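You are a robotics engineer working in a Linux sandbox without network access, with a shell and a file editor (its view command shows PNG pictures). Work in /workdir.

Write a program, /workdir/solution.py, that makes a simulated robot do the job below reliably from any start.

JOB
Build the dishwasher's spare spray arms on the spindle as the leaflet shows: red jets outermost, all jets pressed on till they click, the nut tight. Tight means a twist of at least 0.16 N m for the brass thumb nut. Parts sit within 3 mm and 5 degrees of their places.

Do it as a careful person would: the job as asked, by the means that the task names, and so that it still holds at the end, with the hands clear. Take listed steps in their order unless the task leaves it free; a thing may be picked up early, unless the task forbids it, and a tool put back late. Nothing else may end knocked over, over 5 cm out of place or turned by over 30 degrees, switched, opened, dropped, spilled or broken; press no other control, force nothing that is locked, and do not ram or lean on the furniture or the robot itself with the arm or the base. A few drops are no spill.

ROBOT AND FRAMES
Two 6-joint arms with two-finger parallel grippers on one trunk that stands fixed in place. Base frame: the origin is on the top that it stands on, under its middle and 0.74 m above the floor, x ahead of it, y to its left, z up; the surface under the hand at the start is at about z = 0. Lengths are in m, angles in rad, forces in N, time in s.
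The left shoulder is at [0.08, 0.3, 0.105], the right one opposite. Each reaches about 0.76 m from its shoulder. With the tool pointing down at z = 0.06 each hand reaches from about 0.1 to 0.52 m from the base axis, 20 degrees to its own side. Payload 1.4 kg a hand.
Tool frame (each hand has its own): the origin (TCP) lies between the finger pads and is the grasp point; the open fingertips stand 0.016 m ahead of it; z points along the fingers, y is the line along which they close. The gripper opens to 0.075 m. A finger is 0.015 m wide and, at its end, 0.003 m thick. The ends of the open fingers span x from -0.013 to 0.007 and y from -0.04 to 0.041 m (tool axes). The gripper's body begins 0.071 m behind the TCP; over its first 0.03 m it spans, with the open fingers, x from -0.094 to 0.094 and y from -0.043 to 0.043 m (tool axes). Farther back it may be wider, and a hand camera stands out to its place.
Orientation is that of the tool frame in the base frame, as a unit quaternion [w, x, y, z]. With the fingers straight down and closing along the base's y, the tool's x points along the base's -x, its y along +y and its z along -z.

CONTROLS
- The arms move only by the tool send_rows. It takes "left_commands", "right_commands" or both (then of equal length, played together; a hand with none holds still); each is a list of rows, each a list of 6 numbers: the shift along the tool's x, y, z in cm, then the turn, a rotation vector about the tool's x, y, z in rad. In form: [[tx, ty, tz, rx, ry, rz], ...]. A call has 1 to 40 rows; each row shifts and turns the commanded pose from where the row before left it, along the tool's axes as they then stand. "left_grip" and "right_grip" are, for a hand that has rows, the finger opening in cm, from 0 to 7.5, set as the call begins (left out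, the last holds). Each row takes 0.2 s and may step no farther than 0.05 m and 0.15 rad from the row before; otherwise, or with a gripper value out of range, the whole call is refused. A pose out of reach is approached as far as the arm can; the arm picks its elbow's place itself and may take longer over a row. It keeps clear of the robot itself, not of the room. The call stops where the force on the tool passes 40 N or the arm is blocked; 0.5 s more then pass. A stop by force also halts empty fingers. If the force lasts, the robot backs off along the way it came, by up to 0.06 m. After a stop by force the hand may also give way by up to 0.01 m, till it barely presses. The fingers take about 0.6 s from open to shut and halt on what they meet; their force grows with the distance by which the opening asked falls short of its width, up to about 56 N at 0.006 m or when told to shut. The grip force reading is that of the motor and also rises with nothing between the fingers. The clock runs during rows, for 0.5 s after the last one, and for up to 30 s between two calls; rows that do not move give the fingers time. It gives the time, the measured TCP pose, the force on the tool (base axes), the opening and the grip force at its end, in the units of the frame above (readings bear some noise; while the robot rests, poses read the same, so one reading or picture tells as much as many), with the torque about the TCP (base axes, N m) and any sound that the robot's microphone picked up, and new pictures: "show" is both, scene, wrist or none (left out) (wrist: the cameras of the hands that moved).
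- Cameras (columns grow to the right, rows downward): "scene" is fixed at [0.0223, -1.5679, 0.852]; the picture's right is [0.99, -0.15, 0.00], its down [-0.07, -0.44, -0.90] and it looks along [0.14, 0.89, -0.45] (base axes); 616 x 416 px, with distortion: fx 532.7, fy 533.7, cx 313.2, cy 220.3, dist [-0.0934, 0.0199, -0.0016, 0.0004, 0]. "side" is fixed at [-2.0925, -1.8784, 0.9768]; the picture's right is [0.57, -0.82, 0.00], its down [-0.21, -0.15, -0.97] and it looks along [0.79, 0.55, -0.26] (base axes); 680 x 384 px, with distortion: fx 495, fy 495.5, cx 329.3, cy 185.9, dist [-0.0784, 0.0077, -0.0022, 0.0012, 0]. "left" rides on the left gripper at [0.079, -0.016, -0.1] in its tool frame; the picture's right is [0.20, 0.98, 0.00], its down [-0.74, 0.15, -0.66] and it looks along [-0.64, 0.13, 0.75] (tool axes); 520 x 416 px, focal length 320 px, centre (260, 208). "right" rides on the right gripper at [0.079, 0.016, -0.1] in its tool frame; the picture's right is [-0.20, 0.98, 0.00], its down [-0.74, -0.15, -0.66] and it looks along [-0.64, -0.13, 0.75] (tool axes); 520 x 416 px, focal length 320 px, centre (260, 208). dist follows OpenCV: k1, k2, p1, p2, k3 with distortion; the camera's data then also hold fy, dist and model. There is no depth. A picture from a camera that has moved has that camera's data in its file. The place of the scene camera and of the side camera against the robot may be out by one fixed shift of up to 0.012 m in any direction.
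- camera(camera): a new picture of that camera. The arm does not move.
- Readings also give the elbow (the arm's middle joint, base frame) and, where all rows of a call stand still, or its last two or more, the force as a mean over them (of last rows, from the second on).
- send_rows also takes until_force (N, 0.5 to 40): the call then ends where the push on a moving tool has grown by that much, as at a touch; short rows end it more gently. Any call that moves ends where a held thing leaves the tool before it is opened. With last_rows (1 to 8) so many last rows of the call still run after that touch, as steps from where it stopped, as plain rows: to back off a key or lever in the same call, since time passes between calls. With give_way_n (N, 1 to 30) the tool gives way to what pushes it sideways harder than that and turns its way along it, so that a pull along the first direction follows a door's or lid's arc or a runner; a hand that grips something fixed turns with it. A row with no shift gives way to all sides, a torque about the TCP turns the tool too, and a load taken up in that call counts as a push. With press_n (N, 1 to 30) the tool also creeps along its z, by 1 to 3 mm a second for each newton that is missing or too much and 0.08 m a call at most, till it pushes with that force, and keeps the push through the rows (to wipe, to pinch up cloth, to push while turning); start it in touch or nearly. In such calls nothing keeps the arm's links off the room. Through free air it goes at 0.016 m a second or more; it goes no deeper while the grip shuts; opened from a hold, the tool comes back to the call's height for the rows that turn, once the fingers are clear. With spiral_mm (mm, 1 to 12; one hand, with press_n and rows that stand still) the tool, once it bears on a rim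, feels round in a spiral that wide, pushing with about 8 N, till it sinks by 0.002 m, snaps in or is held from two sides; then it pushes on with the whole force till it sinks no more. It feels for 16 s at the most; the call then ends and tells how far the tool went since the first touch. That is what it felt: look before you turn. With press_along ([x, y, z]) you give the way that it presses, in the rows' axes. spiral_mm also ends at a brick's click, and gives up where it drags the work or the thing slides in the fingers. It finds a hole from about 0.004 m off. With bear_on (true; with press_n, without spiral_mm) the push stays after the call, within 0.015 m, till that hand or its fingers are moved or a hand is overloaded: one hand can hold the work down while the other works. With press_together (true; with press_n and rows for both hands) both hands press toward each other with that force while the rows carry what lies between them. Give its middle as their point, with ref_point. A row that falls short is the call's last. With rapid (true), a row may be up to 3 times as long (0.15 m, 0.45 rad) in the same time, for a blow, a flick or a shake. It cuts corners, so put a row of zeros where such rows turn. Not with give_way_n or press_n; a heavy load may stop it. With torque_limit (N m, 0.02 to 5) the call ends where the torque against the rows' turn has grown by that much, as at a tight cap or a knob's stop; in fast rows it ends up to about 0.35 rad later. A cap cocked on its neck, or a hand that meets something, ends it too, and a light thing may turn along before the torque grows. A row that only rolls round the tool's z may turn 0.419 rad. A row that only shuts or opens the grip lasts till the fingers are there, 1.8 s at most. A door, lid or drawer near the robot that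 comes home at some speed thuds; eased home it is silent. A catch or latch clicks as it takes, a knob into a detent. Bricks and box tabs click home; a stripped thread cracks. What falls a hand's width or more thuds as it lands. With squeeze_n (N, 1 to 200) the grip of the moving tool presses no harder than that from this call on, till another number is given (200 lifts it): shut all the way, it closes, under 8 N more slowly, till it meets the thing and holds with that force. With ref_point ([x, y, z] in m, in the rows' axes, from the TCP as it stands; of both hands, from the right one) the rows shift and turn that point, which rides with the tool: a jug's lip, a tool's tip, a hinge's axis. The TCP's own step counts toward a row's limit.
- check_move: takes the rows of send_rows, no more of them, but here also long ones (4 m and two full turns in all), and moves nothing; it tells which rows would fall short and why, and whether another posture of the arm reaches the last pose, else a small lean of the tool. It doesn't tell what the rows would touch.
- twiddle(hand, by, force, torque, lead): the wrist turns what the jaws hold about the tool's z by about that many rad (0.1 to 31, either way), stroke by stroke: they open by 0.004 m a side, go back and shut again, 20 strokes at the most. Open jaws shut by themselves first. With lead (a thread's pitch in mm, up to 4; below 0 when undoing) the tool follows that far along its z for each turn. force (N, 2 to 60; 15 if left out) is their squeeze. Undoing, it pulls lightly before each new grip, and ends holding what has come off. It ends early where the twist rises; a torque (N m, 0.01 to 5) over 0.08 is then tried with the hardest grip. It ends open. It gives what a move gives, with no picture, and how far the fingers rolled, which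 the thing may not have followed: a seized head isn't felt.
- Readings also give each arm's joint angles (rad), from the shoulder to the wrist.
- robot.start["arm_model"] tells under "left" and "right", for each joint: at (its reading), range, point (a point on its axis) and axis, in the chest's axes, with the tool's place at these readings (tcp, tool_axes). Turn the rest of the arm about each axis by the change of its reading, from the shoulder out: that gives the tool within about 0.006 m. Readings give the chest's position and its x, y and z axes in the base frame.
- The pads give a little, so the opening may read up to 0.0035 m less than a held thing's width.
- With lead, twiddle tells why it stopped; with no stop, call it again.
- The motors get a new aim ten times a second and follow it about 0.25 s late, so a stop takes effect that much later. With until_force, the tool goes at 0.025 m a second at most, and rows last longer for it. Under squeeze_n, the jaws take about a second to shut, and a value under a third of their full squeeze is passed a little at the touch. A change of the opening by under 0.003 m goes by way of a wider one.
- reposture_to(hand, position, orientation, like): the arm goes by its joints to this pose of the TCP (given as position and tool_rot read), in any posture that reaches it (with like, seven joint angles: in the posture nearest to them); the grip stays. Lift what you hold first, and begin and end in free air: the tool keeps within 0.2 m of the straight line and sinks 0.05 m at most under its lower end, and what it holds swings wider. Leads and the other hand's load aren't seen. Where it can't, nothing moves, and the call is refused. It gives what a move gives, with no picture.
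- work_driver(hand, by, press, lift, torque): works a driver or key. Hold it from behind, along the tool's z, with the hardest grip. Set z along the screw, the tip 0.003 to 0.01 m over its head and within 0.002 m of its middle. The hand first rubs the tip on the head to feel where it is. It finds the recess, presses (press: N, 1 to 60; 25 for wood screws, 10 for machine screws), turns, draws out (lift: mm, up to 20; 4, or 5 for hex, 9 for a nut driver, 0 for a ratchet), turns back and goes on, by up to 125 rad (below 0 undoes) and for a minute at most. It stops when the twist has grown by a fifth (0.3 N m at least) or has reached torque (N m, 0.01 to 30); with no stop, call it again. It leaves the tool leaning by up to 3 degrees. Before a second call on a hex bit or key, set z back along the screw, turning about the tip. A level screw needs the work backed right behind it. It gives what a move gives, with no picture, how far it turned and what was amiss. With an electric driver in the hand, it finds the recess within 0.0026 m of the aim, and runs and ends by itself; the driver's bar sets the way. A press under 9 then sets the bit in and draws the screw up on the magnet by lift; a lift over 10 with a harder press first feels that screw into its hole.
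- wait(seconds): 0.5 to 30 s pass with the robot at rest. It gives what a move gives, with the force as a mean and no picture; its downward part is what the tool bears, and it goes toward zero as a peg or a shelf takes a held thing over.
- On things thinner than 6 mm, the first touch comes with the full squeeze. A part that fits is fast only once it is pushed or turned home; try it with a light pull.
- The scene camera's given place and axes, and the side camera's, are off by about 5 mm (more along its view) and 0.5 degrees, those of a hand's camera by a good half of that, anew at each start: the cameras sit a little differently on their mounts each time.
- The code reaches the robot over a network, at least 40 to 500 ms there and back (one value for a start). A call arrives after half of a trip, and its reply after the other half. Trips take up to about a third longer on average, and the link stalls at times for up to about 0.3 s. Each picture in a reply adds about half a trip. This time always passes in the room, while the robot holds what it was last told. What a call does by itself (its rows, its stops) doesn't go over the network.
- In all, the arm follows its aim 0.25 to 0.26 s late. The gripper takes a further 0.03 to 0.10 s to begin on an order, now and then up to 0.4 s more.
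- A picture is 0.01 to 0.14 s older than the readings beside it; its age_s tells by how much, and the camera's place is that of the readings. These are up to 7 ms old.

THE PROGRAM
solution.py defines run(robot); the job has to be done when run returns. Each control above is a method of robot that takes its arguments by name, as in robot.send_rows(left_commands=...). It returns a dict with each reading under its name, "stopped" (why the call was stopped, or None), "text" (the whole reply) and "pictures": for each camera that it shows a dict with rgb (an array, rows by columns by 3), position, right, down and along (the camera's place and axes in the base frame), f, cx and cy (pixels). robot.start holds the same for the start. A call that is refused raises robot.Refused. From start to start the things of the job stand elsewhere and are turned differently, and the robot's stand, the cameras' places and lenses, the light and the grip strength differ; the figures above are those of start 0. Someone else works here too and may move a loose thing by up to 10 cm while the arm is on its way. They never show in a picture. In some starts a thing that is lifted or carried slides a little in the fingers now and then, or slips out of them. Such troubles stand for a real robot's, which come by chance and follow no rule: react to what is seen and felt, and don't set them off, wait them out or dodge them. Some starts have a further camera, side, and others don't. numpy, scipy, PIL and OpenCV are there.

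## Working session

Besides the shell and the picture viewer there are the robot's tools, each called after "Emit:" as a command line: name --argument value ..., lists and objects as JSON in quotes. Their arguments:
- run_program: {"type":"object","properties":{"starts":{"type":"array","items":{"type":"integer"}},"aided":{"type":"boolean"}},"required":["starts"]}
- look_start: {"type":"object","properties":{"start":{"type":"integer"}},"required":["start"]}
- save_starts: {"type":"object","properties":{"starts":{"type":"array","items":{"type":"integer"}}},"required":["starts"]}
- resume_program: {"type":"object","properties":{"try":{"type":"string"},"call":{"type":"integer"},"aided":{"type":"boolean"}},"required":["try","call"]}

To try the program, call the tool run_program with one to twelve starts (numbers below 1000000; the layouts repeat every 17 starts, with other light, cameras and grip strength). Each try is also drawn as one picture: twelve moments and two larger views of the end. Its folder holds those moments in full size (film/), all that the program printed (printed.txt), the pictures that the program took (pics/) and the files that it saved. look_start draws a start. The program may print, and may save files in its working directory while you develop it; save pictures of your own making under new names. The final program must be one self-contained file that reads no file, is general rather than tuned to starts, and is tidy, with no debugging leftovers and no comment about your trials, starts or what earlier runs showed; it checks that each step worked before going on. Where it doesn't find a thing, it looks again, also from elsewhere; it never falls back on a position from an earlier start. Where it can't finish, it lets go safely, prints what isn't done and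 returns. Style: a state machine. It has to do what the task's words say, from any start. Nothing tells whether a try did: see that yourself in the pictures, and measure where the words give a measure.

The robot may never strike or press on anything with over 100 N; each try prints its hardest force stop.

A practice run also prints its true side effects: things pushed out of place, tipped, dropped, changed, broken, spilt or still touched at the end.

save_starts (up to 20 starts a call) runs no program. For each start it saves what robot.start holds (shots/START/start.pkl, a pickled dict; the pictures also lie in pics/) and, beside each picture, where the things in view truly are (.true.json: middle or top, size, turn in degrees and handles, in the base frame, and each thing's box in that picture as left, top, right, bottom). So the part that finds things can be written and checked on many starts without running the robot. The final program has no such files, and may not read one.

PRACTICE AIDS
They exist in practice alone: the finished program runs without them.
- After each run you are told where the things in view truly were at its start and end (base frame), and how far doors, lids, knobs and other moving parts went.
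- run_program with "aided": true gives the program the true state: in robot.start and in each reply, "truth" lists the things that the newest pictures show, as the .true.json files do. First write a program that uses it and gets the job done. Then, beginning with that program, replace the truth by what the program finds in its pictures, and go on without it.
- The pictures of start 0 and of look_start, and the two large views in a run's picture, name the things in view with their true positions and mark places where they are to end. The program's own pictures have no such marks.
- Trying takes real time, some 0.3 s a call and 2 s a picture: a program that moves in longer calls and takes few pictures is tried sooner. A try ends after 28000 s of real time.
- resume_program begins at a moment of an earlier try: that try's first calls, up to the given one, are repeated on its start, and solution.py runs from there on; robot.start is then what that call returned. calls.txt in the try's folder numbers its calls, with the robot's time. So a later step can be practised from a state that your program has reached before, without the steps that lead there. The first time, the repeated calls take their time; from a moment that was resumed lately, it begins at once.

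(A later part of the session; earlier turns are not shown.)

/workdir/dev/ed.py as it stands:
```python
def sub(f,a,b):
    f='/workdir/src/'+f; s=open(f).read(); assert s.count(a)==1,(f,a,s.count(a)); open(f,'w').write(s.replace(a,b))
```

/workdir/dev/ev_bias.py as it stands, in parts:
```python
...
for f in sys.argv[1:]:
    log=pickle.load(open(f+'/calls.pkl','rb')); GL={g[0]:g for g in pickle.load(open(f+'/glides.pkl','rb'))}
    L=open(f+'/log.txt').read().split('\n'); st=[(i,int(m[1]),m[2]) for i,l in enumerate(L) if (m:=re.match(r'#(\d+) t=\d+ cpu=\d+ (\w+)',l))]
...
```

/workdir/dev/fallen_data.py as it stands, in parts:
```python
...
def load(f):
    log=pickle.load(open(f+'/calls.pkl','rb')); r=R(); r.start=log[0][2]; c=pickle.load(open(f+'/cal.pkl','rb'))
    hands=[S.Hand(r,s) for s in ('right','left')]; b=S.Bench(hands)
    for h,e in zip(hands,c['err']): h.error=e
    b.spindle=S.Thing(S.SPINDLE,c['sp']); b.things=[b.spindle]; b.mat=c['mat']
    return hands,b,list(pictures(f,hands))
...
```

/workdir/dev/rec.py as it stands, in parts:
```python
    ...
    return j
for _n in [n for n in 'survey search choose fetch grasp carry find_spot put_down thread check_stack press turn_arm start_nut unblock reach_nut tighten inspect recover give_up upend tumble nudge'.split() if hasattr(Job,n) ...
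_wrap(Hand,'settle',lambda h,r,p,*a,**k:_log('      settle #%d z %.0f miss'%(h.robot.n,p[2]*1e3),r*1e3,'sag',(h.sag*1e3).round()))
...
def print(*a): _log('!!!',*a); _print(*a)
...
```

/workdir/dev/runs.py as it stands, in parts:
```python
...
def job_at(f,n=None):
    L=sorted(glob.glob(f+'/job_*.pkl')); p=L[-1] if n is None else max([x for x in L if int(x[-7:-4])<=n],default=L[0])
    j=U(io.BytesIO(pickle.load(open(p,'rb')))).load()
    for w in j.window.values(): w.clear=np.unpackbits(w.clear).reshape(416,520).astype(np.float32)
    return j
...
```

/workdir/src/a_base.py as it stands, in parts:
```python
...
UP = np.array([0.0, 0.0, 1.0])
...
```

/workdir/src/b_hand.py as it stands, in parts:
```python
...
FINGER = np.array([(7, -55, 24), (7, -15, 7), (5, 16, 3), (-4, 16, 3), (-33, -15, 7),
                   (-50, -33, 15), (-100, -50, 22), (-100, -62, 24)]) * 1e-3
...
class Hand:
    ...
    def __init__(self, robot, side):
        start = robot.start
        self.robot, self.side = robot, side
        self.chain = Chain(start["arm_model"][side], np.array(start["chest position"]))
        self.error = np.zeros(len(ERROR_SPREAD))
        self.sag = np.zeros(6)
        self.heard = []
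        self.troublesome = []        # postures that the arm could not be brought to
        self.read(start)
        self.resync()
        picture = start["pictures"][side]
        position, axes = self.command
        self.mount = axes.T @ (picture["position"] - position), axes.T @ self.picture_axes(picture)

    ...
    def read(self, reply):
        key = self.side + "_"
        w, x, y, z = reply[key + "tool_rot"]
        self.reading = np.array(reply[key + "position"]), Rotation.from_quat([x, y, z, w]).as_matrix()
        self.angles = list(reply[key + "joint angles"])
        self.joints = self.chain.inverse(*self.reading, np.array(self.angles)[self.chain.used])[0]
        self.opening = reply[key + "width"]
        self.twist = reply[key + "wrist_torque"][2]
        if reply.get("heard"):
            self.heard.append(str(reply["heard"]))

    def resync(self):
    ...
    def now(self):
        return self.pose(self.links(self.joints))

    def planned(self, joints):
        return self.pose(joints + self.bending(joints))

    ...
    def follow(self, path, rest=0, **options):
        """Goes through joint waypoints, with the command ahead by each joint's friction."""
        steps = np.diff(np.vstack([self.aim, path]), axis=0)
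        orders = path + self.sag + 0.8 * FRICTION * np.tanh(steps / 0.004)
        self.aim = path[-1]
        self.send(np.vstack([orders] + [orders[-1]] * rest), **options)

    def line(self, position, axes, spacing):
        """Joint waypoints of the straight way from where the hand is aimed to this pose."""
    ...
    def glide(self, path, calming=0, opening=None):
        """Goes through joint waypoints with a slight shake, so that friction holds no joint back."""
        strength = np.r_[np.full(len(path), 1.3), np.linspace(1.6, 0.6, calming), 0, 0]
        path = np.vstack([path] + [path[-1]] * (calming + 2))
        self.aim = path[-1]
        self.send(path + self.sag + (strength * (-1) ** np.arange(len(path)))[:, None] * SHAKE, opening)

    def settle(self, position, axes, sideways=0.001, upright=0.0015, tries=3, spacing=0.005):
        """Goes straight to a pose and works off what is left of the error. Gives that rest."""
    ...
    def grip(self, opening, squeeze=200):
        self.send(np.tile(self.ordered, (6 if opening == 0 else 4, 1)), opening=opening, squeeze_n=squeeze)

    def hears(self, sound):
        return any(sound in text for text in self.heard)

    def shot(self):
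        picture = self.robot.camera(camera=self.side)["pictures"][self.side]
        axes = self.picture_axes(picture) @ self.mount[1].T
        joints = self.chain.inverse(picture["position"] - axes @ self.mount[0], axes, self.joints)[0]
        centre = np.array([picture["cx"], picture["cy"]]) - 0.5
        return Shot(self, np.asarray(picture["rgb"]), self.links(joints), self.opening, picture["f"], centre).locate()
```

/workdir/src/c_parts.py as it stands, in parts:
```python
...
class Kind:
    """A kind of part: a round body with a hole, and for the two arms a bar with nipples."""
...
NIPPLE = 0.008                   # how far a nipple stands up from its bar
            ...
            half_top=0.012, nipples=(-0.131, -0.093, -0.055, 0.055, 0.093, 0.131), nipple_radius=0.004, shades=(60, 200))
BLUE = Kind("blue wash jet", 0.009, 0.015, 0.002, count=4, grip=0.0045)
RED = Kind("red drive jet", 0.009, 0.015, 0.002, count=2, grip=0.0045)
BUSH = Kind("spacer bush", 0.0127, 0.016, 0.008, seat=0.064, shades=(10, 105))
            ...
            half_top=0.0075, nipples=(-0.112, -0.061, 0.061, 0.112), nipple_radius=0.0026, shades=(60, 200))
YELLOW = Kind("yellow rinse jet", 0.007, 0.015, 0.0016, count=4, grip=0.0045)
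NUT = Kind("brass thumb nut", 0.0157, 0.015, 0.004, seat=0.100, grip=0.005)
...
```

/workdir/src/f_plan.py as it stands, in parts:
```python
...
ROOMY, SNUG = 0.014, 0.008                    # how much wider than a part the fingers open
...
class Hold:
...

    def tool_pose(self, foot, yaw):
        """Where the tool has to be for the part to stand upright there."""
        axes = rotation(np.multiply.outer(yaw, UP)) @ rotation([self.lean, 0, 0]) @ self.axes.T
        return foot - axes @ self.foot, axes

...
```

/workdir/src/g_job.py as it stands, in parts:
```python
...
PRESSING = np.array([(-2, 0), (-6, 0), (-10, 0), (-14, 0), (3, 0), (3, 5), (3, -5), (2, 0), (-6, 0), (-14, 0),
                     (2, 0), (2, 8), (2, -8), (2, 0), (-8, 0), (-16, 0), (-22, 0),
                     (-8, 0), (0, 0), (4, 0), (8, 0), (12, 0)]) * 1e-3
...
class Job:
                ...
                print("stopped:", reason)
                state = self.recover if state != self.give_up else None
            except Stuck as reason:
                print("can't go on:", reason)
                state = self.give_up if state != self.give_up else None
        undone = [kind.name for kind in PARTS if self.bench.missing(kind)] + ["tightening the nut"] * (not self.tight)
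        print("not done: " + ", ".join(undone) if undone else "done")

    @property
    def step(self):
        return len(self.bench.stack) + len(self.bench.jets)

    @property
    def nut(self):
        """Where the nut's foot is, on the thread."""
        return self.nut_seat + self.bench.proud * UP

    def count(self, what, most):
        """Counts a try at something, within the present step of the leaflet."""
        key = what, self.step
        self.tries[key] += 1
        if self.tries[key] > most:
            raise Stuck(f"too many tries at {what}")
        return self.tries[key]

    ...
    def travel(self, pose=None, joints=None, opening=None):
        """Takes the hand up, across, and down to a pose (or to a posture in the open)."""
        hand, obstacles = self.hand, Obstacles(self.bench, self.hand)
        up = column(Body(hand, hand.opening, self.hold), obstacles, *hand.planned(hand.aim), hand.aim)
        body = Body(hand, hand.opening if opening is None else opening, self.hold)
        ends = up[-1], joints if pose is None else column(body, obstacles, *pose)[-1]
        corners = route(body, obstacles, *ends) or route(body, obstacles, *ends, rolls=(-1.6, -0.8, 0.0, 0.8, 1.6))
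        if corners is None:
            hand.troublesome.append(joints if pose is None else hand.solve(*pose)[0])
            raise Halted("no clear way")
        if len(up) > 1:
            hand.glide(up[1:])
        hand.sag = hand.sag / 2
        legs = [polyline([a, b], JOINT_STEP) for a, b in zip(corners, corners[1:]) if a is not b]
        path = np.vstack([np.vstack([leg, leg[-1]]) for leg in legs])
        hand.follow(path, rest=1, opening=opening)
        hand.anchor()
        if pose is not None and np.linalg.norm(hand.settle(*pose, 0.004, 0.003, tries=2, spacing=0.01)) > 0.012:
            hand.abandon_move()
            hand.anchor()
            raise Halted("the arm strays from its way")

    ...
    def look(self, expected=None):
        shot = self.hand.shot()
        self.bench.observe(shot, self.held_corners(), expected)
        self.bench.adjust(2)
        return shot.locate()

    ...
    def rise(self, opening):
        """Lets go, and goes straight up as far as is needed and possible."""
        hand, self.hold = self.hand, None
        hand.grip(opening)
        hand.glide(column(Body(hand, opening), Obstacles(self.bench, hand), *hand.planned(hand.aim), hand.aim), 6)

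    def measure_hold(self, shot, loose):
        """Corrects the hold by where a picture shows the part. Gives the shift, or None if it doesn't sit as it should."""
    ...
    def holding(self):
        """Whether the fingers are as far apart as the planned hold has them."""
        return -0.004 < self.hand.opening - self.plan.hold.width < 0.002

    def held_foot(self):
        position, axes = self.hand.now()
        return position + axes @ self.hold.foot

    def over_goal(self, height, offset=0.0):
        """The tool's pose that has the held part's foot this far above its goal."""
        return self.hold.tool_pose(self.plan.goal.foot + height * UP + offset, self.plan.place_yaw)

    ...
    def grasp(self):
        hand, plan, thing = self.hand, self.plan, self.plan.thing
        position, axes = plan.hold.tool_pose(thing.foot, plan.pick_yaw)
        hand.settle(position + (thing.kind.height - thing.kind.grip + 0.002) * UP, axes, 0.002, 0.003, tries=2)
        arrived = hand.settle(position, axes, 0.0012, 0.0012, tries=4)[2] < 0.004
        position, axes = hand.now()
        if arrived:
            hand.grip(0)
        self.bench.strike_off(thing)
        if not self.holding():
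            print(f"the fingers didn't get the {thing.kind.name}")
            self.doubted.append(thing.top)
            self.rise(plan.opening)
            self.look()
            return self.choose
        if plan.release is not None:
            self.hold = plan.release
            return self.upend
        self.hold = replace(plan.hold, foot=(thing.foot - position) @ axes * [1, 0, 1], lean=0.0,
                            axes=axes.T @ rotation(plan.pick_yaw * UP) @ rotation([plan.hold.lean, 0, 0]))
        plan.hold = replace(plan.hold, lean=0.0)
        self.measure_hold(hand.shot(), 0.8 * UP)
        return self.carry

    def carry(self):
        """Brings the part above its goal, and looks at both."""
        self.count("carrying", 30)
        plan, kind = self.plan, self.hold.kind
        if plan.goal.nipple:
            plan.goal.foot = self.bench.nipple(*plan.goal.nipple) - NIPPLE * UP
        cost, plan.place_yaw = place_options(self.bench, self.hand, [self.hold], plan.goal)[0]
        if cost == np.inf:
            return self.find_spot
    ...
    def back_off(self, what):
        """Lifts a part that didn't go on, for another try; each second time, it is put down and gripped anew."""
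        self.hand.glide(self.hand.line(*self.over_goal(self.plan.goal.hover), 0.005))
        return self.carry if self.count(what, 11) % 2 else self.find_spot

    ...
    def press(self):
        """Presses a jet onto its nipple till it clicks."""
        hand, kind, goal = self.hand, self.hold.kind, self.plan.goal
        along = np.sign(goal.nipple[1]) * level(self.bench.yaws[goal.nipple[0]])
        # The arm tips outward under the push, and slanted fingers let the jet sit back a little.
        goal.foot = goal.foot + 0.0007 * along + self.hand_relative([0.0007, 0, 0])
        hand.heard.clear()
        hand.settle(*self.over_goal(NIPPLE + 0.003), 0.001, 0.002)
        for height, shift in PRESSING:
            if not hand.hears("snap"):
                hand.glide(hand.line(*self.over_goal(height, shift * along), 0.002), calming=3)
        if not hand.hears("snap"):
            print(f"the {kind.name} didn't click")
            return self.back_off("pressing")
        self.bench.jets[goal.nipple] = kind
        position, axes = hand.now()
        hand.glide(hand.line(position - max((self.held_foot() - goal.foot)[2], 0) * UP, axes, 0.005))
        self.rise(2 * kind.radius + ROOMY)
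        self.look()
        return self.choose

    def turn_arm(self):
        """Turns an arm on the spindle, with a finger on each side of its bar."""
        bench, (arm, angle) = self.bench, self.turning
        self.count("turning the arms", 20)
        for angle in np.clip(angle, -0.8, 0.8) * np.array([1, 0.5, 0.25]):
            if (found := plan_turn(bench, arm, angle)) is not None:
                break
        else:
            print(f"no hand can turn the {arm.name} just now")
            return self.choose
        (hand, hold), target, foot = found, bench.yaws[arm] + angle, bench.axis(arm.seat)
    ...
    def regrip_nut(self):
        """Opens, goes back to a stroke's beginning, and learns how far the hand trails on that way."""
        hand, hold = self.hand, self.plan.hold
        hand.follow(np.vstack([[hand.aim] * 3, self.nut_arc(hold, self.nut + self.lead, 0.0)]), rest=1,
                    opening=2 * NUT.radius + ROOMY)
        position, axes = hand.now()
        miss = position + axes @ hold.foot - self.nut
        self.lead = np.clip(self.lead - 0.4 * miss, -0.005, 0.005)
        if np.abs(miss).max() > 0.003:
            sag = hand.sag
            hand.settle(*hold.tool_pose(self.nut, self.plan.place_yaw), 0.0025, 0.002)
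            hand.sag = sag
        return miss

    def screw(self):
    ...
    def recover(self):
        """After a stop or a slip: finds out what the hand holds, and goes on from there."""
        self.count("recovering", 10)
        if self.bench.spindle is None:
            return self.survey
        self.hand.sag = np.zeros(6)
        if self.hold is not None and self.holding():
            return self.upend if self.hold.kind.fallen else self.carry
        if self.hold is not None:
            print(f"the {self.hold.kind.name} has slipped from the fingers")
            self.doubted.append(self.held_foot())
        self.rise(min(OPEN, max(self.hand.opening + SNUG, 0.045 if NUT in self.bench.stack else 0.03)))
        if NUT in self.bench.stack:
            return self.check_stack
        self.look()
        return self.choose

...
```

View /tmp/m.png

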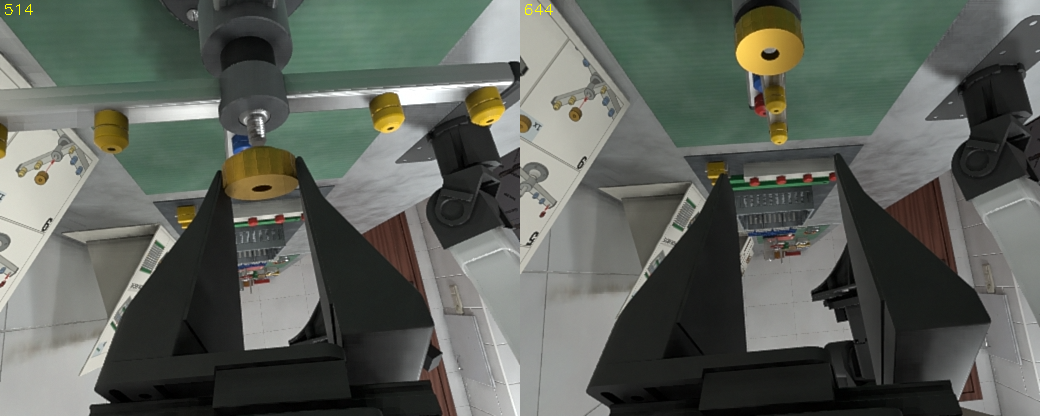

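```bash
cd /workdir; cat > dev/ev_nut.py <<'E'
import sys,re,numpy as np
V=lambda s:np.array([float(x) for x in s.split()])
for f in sys.argv[1:]:
    t=open(f+'/log.txt').read(); M=np.array([V(m) for m in re.findall(r'regrip #\d+ z \S+ \[(.*?)\]',t)])
    if not len(M): continue
    z=re.findall(r'regrip #\d+ z (\S+)',t); a=t[t.find('START_NUT'):]; pl=re.findall(r'plan brass.*? (left|right) cost (\S+) tilt (\S+)',t)[-1]
    g=re.findall(r'goal shift \[(.*?)\] \n#\d+ .*START_NUT',t)
    ar=re.findall(r"CHECK_STACK\n.*arms (\[.*\]) new",a)
    print(f[5:],pl,'n',len(M),'big',int((np.abs(M).max(1)>3).sum()),'z',M[:6,2].round(0),'mean',M[6:].mean(0).round(1),'zend',z[-1],'shift',g[-1],re.sub(r', \[\((\S+), \d+\)\]',r' \1',ar[-1]) if ar else '', a.count('!!!')-1)
E
python3 dev/ev_nut.py runs/03[3-6]_* | cut -c1-230
```

```text
033_start32 ('right', '1.1', '0.60') n 24 big 2 z [7. 3. 2. 1. 1. 0.] mean [0.1 0.1 1.2] zend 98.7 shift  0.5 -0.8 -1.3 [('thin', 1.6 1.0)] 0
033_start33 ('right', '1.1', '0.60') n 24 big 2 z [6. 4. 3. 1. 1. 1.] mean [ 0.  -0.   1.2] zend 98.1 shift  0.9 -1.2 -1.9 [('thin', 0.8 180.0), ('wide', 89.7 90.0)] 0
033_start40 ('right', '0.9', '0.60') n 24 big 0 z [-1. -0.  0. -0.  2. -0.] mean [ 0.  -0.1 -0. ] zend 99.2 shift -0.7 -0.  -0.8 [('thin', 2.5 1.0)] 0
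033_start51 ('right', '0.6', '0.30') n 24 big 1 z [3. 2. 1. 2. 0. 1.] mean [-0.  0.  0.] zend 98.6 shift -1.4 -0.6 -1.4 [('thin', 0.3 178.0), ('wide', 91.3 -88.0)] 0
033_start52 ('right', '0.5', '0.15') n 24 big 0 z [ 3.  3. -1. -0.  0.  0.] mean [ 0.1 -0.1 -0.1] zend 99.6 shift -0.6 -0.2 -0.4 [('thin', 0.2 0.0), ('wide', 91.7 92.0)] 0
033_start53 ('right', '1.5', '0.60') n 25 big 4 z [6. 4. 3. 3. 2. 2.] mean [0.  0.1 2.4] zend 99.0 shift -1.  -0.5 -1.  [('thin', 0.4 179.0), ('wide', 269.4 88.0)] 0
033_start55 ('right', '1.3', '0.45') n 24 big 24 z [10.  6.  6.  6.  6.  5.] mean [0.  0.1 5.3] zend 98.7 shift -0.1 -1.  -1.3 [('thin', 0.0 0.0), ('wide', 270.2 -90.0)] 0
033_start56 ('right', '0.6', '0.30') n 24 big 1 z [5. 3. 2. 1. 1. 0.] mean [-0.   0.   0.2] zend 98.4 shift -0.4 -1.7 -1.6 [('thin', 1.0 -179.0), ('wide', 269.9 91.0)] 0
033_start58 ('left', '1.0', '0.60') n 28 big 7 z [8. 3. 2. 2. 2. 2.] mean [-0.2  0.2  1.6] zend 99.5 shift -0.2 -0.2 -0.5 [('thin', -1.0 179.0), ('wide', 269.5 -91.0)] 3
033_start59 ('right', '2.0', '0.15') n 25 big 1 z [ 5. -0.  0.  0.  1.  1.] mean [ 0.2  0.1 -0.1] zend 99.7 shift -0.4 -0.1 -0.3 [('thin', 3.4 -178.0), ('wide', 86.7 -92.0)] 0
033_start63 ('left', '0.8', '0.45') n 24 big 0 z [2. 3. 1. 1. 1. 1.] mean [ 0. -0.  0.] zend 99.3 shift -0.8  0.1 -0.7 [('thin', 2.7 180.0), ('wide', 90.0 90.0)] 0
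035_start1 ('right', '0.6', '0.45') n 24 big 1 z [2. 1. 1. 1. 0. 0.] mean [ 0.  0. -0.] zend 98.8 shift -0.7 -0.7 -1.2 [('thin', 1.2 1.0), ('wide', 89.1 89.0)] 0
035_start20 ('right', '1.3', '0.60') n 25 big 2 z [ 4.  3.  1.  0. -0.  1.] mean [-0.  -0.2 -0.2] zend 98.5 shift -0.2 -1.  -1.5 [('thin', -1.6 -2.0), ('wide', 89.7 89.0)] 1
035_start26 ('right', '0.7', '0.45') n 24 big 1 z [5. 3. 2. 1. 1. 1.] mean [0.  0.1 0.1] zend 98.6 shift -0.4 -1.2 -1.4 [('thin', 1.8 -178.0), ('wide', 271.2 -89.0)] 0
035_start47 ('right', '0.6', '0.30') n 25 big 2 z [5. 4. 1. 1. 1. 0.] mean [-0.1 -0.1  0.5] zend 98.9 shift -0.5 -1.1 -1.1 [('thin', -0.2 0.0), ('wide', 270.7 91.0)] 0
035_start5 ('right', '0.6', '0.30') n 24 big 1 z [4. 3. 2. 1. 1. 1.] mean [-0.  0.  0.] zend 99.2 shift  0.1 -1.1 -0.8 [('thin', 1.8 -178.0), ('wide', 269.5 90.0)] 0
036_start41 ('left', '1.0', '0.60') n 25 big 2 z [ 6.  3.  2.  1. -1. -0.] mean [-0.2  0.1 -0.3] zend 99.0 shift -0.9  0.6 -1.  [('thin', 2.1 -179.0), ('wide', 270.8 -89.0)] 1
036_start54 ('right', '1.2', '0.60') n 25 big 1 z [2. 1. 0. 0. 1. 1.] mean [-0.1 -0.  -0. ] zend 98.2 shift  0.5 -1.5 -1.8 [('thin', -1.6 -2.0), ('wide', 93.3 93.0)] 0
036_start64 ('right', '0.6', '0.30') n 24 big 2 z [7. 4. 2. 2. 1. 0.] mean [0. 0. 1.] zend 99.3 shift -0.9 -0.5 -0.7 [('thin', 0.9 0.0), ('wide', 269.8 90.0)] 0
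036_start65 ('right', '0.7', '0.45') n 24 big 2 z [6. 3. 1. 1. 0. 1.] mean [0.  0.  0.4] zend 99.1 shift -0.4 -0.7 -0.9 [('thin', 0.4 -180.0), ('wide', 269.9 -90.0)] 0
036_start66 ('right', '1.1', '0.60') n 24 big 24 z [10.  5.  4.  4.  4.  4.] mean [0.1 0.1 4.3] zend 97.9 shift  0.3 -1.3 -2.1 [('thin', -85.4 -86.0)] 0
036_start67 ('left', '0.7', '0.30') n 24 big 12 z [8. 6. 3. 4. 3. 2.] mean [0.  0.  3.2] zend 99.7 shift -0.6  0.5 -0.3 [('thin', -0.7 -1.0), ('wide', 90.7 90.0)] 0
036_start68 ('right', '0.6', '0.30') n 24 big 1 z [ 3.  2.  1.  1.  1. -0.] mean [0. 0. 0.] zend 98.8 shift -0.2 -1.4 -1.2 [('thin', -1.6 178.0), ('wide', 89.4 90.0)] 0
036_start70 ('left', '1.5', '0.60') n 25 big 1 z [5. 1. 2. 0. 0. 1.] mean [-0. -0.  0.] zend 98.4 shift -0.7 -1.1 -1.6 [('thin', 0.3 179.0), ('wide', 269.2 89.0)] 0
036_start71 ('right', '1.7', '0.60') n 25 big 0 z [2. 1. 1. 1. 0. 0.] mean [-0. -0.  0.] zend 98.3 shift -0.2 -1.2 -1.7 [('thin', 0.2 -1.0), ('wide', 90.0 89.0)] 0
036_start72 ('right', '1.2', '0.45') n 24 big 21 z [8. 6. 3. 5. 4. 4.] mean [ 0.1 -0.   3.7] zend 98.8 shift  0.9 -1.2 -1.2 [('thin', -0.9 -1.0), ('wide', 271.1 -89.0)] 0
036_start77 ('right', '1.0', '0.60') n 24 big 2 z [5. 4. 1. 1. 1. 1.] mean [ 0.1 -0.1 -0. ] zend 98.4 shift -1.4 -0.3 -1.6 [('thin', 0.9 -180.0), ('wide', 91.2 -89.0)] 0
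036_start79 ('right', '0.6', '0.45') n 25 big 1 z [ 1.  1.  0.  1. -0.  0.] mean [-0.1 -0.  -0.1] zend 98.3 shift -1.6 -0.3 -1.7 [('thin', 0.0 180.0), ('wide', 91.2 -90.0)] 0
```

```bash
cd /workdir; cat > /tmp/a.py <<'E'
import sys; sys.path.insert(0,'dev')
from runs import *
V=lambda s:np.array([float(x) for x in s.split()])
R=[]
for f in sys.argv[1:]:
    t=open(f+'/log.txt').read(); ms=re.findall(r'regrip #(\d+) z \S+ \[(.*?)\]',t)
    if not ms: continue
    GL=pickle.load(open(f+'/glides.pkl','rb')); n=int(re.findall(r'nutfoot #(\d+)',t[:t.find('regrip')])[-1])
    g=[g for g in GL if g[0]==n+1][0]; j=job_at(f,n); h=[h for h in j.hands if h.side==g[1]][0]
    dz=(h.planned(g[5]+g[6])[0]-h.planned(g[5])[0])*1e3
    M=np.array([V(m[1]) for m in ms]); lead=np.zeros(3); L=[]
    for m in M: L.append(m-lead); lead=np.clip(lead-.4*m,-5,5)
    L=np.array(L); R.append((dz[2],M[0,2],L[8:20,2].mean())); print(f[5:],dz.round(1),M[0].round(1),L[8:20].mean(0).round(1))
R=np.array(R)
for k in(1,2): p=np.polyfit(R[:,0],R[:,k],1); print(p,np.std(R[:,k]-np.polyval(p,R[:,0])),np.std(R[:,k]-R[:,0]),np.mean(R[:,k]-R[:,0]))
E
python3 /tmp/a.py runs/03[356]_*
```

```text
033_start32 [0.5 2.9 6.1] [1.5 2.9 7.1] [1.8 3.2 6.3]
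033_start33 [-0.5  3.5  6.5] [1.2 3.3 6.2] [0.7 3.  6.2]
033_start40 [1.4 0.4 1.7] [ 1.6 -0.4 -1.3] [ 1.7 -0.6 -0.7]
033_start51 [1.  1.9 4.7] [1.4 3.1 3.4] [1.6 2.6 3.8]
033_start52 [0.6 1.9 4.4] [ 0.4 -0.5  2.7] [1.7 0.1 2.2]
033_start53 [-0.3  2.8  5.8] [0.1 3.5 6.4] [1.7 2.8 7.2]
033_start55 [ 1.5  1.1 10.5] [ 1.9  0.8 10.2] [ 2.6  1.2 10.4]
033_start56 [-0.1  1.8  6.2] [-0.8  4.2  5.2] [-0.8  3.9  5. ]
033_start58 [ 2.9 -0.2  8.2] [ 3.6 -2.   8. ] [ 2.5 -1.8  7.4]
033_start59 [-0.4  1.5  6. ] [-1.3 -0.5  5. ] [0.5 0.7 2.3]
033_start63 [2.7 0.2 5.7] [1.9 1.1 2.4] [ 2.  -0.1  3.4]
035_start1 [1.8 4.  4.7] [2.2 4.1 2.5] [2.6 3.3 2.5]
035_start20 [1.3 3.  4.6] [3.8 2.4 4.1] [3.7 2.4 3.7]
035_start26 [2.6 1.  6.3] [3.3 0.5 4.8] [3.4 1.6 4.9]
035_start47 [0.6 2.5 5.8] [1.3 1.7 5.4] [0.  3.2 5.7]
035_start5 [0.1 1.5 5.5] [-1.4  3.   3.8] [-0.8  3.5  4.6]
036_start41 [3.  1.4 6.3] [ 3.  -0.6  5.7] [ 2.3 -0.3  5. ]
036_start54 [1.9 2.9 3.3] [3.8 1.9 2.2] [3.8 2.4 2.4]
036_start64 [1.2 1.3 6. ] [1.9 2.3 6.7] [1.  1.9 5.8]
036_start65 [1.5 3.  6.4] [3.5 3.  6.5] [2.9 2.5 5.4]
036_start66 [-0.6  2.1  9. ] [0.1 3.  9.6] [0.6 2.6 9.4]
036_start67 [2.  1.2 7.7] [2.9 2.8 7.6] [3.5 2.6 8.2]
036_start68 [1.2 1.3 4.5] [1.3 1.7 3.4] [1.5 1.7 3. ]
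036_start70 [2.9 0.3 4.9] [ 3.7 -1.8  4.7] [ 3.1 -1.8  3.6]
036_start71 [1.7 1.6 3.1] [2.8 1.5 2.1] [3.5 0.9 2. ]
036_start72 [1.  1.4 8.8] [0.9 1.7 8.1] [2.  1.7 8.7]
036_start77 [2.2 2.9 5.4] [2.7 2.  4.6] [3.3 2.2 4.6]
036_start79 [2.8 1.9 3.6] [3.1 2.7 1.2] [2.8 1.8 1. ]
[ 1.29 -2.51] 0.8902090305147788 1.041879207144308 -0.8261415818341113
[ 1.28 -2.6 ] 0.9454553708647715 1.0785984785963 -0.9866772961198256
```

```bash
cd /workdir; cat > /tmp/a.py <<'E'
import sys,re,numpy as np
np.set_printoptions(precision=2,suppress=True)
V=lambda s:np.array([float(x) for x in s.split()])
R=[]
for f in sys.argv[1:]:
    t=open(f+'/log.txt').read()
    for m in re.finditer(r'true-believed \[(.*?)\] tilt.*\n\s+goal shift \[(.*?)\] \n#\d+ .*START_NUT',t): R.append(np.r_[V(m[1]),V(m[2])])
R=np.array(R); print(len(R),R.mean(0),R.std(0)); print('residual with shift',(R[:,:3]+R[:,3:]).mean(0),(R[:,:3]+R[:,3:]).std(0))
E
python3 /tmp/a.py runs/03[356]_*
```

```text
28 [-0.84  0.05 -0.33 -0.4  -0.7  -1.18] [1.03 1.23 0.79 0.62 0.59 0.48]
residual with shift [-1.24 -0.65 -1.51] [1.23 1.06 0.89]
```

```bash
cd /workdir; python3 - <<'E'
import sys; sys.path.insert(0,'dev')
from ed import sub
sub('b_hand.py','''        self.sag = np.zeros(6)
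        self.heard = []
''','''        self.sag = np.zeros(6)       # how far beyond its aim each joint is sent
        self.clicked = False         # whether a jet was heard to snap on, and not to pop off since
''')
sub('b_hand.py','''        if reply.get("heard"):
            self.heard.append(str(reply["heard"]))
''','''        sounds = str(reply.get("heard"))
        self.clicked = (self.clicked or "snap" in sounds) and "pop" not in sounds
''')
sub('b_hand.py','''    def hears(self, sound):
        return any(sound in text for text in self.heard)

''','''    def forget_sag(self):
        self.sag = np.zeros(6)

''')
sub('f_plan.py','''    def tool_pose(self, foot, yaw):
        """Where the tool''','''    @property
    def fingertips(self):
        """How far above the part's foot the fingers end."""
        return np.min((np.insert(FINGER[:, :2], 1, 0, axis=1) - self.foot) @ self.axes[:, 2])

    def tool_pose(self, foot, yaw):
        """Where the tool''')
for c in ('''BLUE = Kind("blue wash jet", 0.009, 0.015, 0.002, count=4, grip=0.0045)''','''RED = Kind("red drive jet", 0.009, 0.015, 0.002, count=2, grip=0.0045)''','''YELLOW = Kind("yellow rinse jet", 0.007, 0.015, 0.0016, count=4, grip=0.0045)'''):
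    sub('c_parts.py',c,c.replace('0.0045','0.005'))
sub('g_job.py','''        plan.hold = replace(plan.hold, lean=0.0)
        self.measure_hold(hand.shot(), 0.8 * UP)
        return self.carry
''','''        self.measure_hold(hand.shot(), 0.8 * UP)
        if plan.goal.nipple and self.hold.fingertips < 0.002 and self.tries[thing] < 3:
            # So deep in the fingers, a jet can't click: they would land on the bar first.
            self.tries[thing] += 1
            thing.top = self.held_foot() + thing.kind.height * UP
            self.hold = None
            hand.grip(plan.opening)
            return self.grasp
        plan.hold = replace(plan.hold, lean=0.0)
        return self.carry
''')
sub('g_job.py','''        hand.heard.clear()
        hand.settle(*self.over_goal(NIPPLE + 0.003), 0.001, 0.002)
        for height, shift in PRESSING:
            if not hand.hears("snap"):
                hand.glide(hand.line(*self.over_goal(height, shift * along), 0.002), calming=3)
        if not hand.hears("snap"):
            print(f"the {kind.name} didn't click")
            return self.back_off("pressing")
        self.bench.jets[goal.nipple] = kind
        position, axes = hand.now()
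        hand.glide(hand.line(position - max((self.held_foot() - goal.foot)[2], 0) * UP, axes, 0.005))
        self.rise(2 * kind.radius + ROOMY)
        self.look()
        return self.choose
''','''        hand.settle(*self.over_goal(NIPPLE + 0.003), 0.001, 0.002)
        for height, shift in PRESSING:
            hand.glide(hand.line(*self.over_goal(height, shift * along), 0.002), calming=3)
            if hand.clicked:
                return self.leave_jet
        print(f"the {kind.name} didn't click")
        return self.back_off("pressing")

    def leave_jet(self):
        """Eases the push on a jet that has clicked, and lets go of it, unless it is heard to pop off again."""
        hand, kind, goal = self.hand, self.hold.kind, self.plan.goal
        position, axes = hand.now()
        hand.glide(hand.line(position - max((self.held_foot() - goal.foot)[2], 0) * UP, axes, 0.005))
        hand.grip(2 * kind.radius + ROOMY)
        if not hand.clicked:
            print(f"the {kind.name} has popped off again")
            hand.grip(0)
            return self.back_off("pressing")
        hand.clicked = False
        self.bench.jets[goal.nipple] = kind
        self.rise(2 * kind.radius + ROOMY)
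        self.look()
        return self.choose
''')
sub('g_job.py','''        hand, hold = self.hand, self.plan.hold
        hand.follow(np.vstack([[hand.aim] * 3,''','''        hand, hold = self.hand, self.plan.hold
        hand.forget_sag()
        hand.follow(np.vstack([[hand.aim] * 3,''')
sub('g_job.py','''            sag = hand.sag
            hand.settle(*hold.tool_pose(self.nut, self.plan.place_yaw), 0.0025, 0.002)
            hand.sag = sag
        return miss
''','''            hand.settle(*hold.tool_pose(self.nut, self.plan.place_yaw), 0.0025, 0.002)
            hand.forget_sag()
        return miss
''')
sub('g_job.py','''        self.hand.sag = np.zeros(6)
        if self.hold is not None and self.holding():''','''        self.hand.forget_sag()
        if self.hold is not None and self.hand.clicked:
            return self.leave_jet
        if self.hold is not None and self.holding():''')
E
sed -i "s/press turn_arm start_nut/press leave_jet turn_arm start_nut/" dev/rec.py; grep -n "heard\|hears" src/*.py; grep -n "fingertips\|FINGERTIPS" src/*.py; ./mk.sh dev
```

```text
src/b_hand.py:124:        self.clicked = False         # whether a jet was heard to snap on, and not to pop off since
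src/b_hand.py:145:        sounds = str(reply.get("heard"))
src/g_job.py:457:        """Eases the push on a jet that has clicked, and lets go of it, unless it is heard to pop off again."""
src/b_hand.py:21:FINGERTIPS = np.array([[0.004, -0.0399, 0.0165], [0.004, 0.0399, 0.0165]])    # as pictured, when open
src/d_vision.py:243:def find_fingertips(shots):
src/d_vision.py:244:    """Pixels of the two open fingertips, in what stays the same over one hand's pictures."""
src/d_vision.py:246:    local = (FINGERTIPS - place) @ axes
src/e_bench.py:104:        self.fingertips = {}
src/e_bench.py:322:            self.fingertips[hand] = find_fingertips([s for s in shots if s.hand is hand])
src/e_bench.py:323:            if self.fingertips[hand] is not None:
src/e_bench.py:324:                self.fingertips[hand] = (self.fingertips[hand] - shots[0].centre) / shots[0].focal
src/e_bench.py:365:        """How badly a calibration explains a hand's sightings (in pixels), its fingertips and its first pose."""
src/e_bench.py:371:        if self.fingertips.get(hand) is not None:
src/e_bench.py:373:            tips = (FINGERTIPS - mount) @ turn
src/e_bench.py:374:            priors.append(2 * PIXELS * (tips[:, :2] / tips[:, 2:] - self.fingertips[hand]).ravel())
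src/f_plan.py:174:    def fingertips(self):
src/g_job.py:336:        if plan.goal.nipple and self.hold.fingertips < 0.002 and self.tries[thing] < 3:
2403 solution.py
```

```bash
cd /workdir; cp -r src bak/src_037
```

```text
(no output)
```

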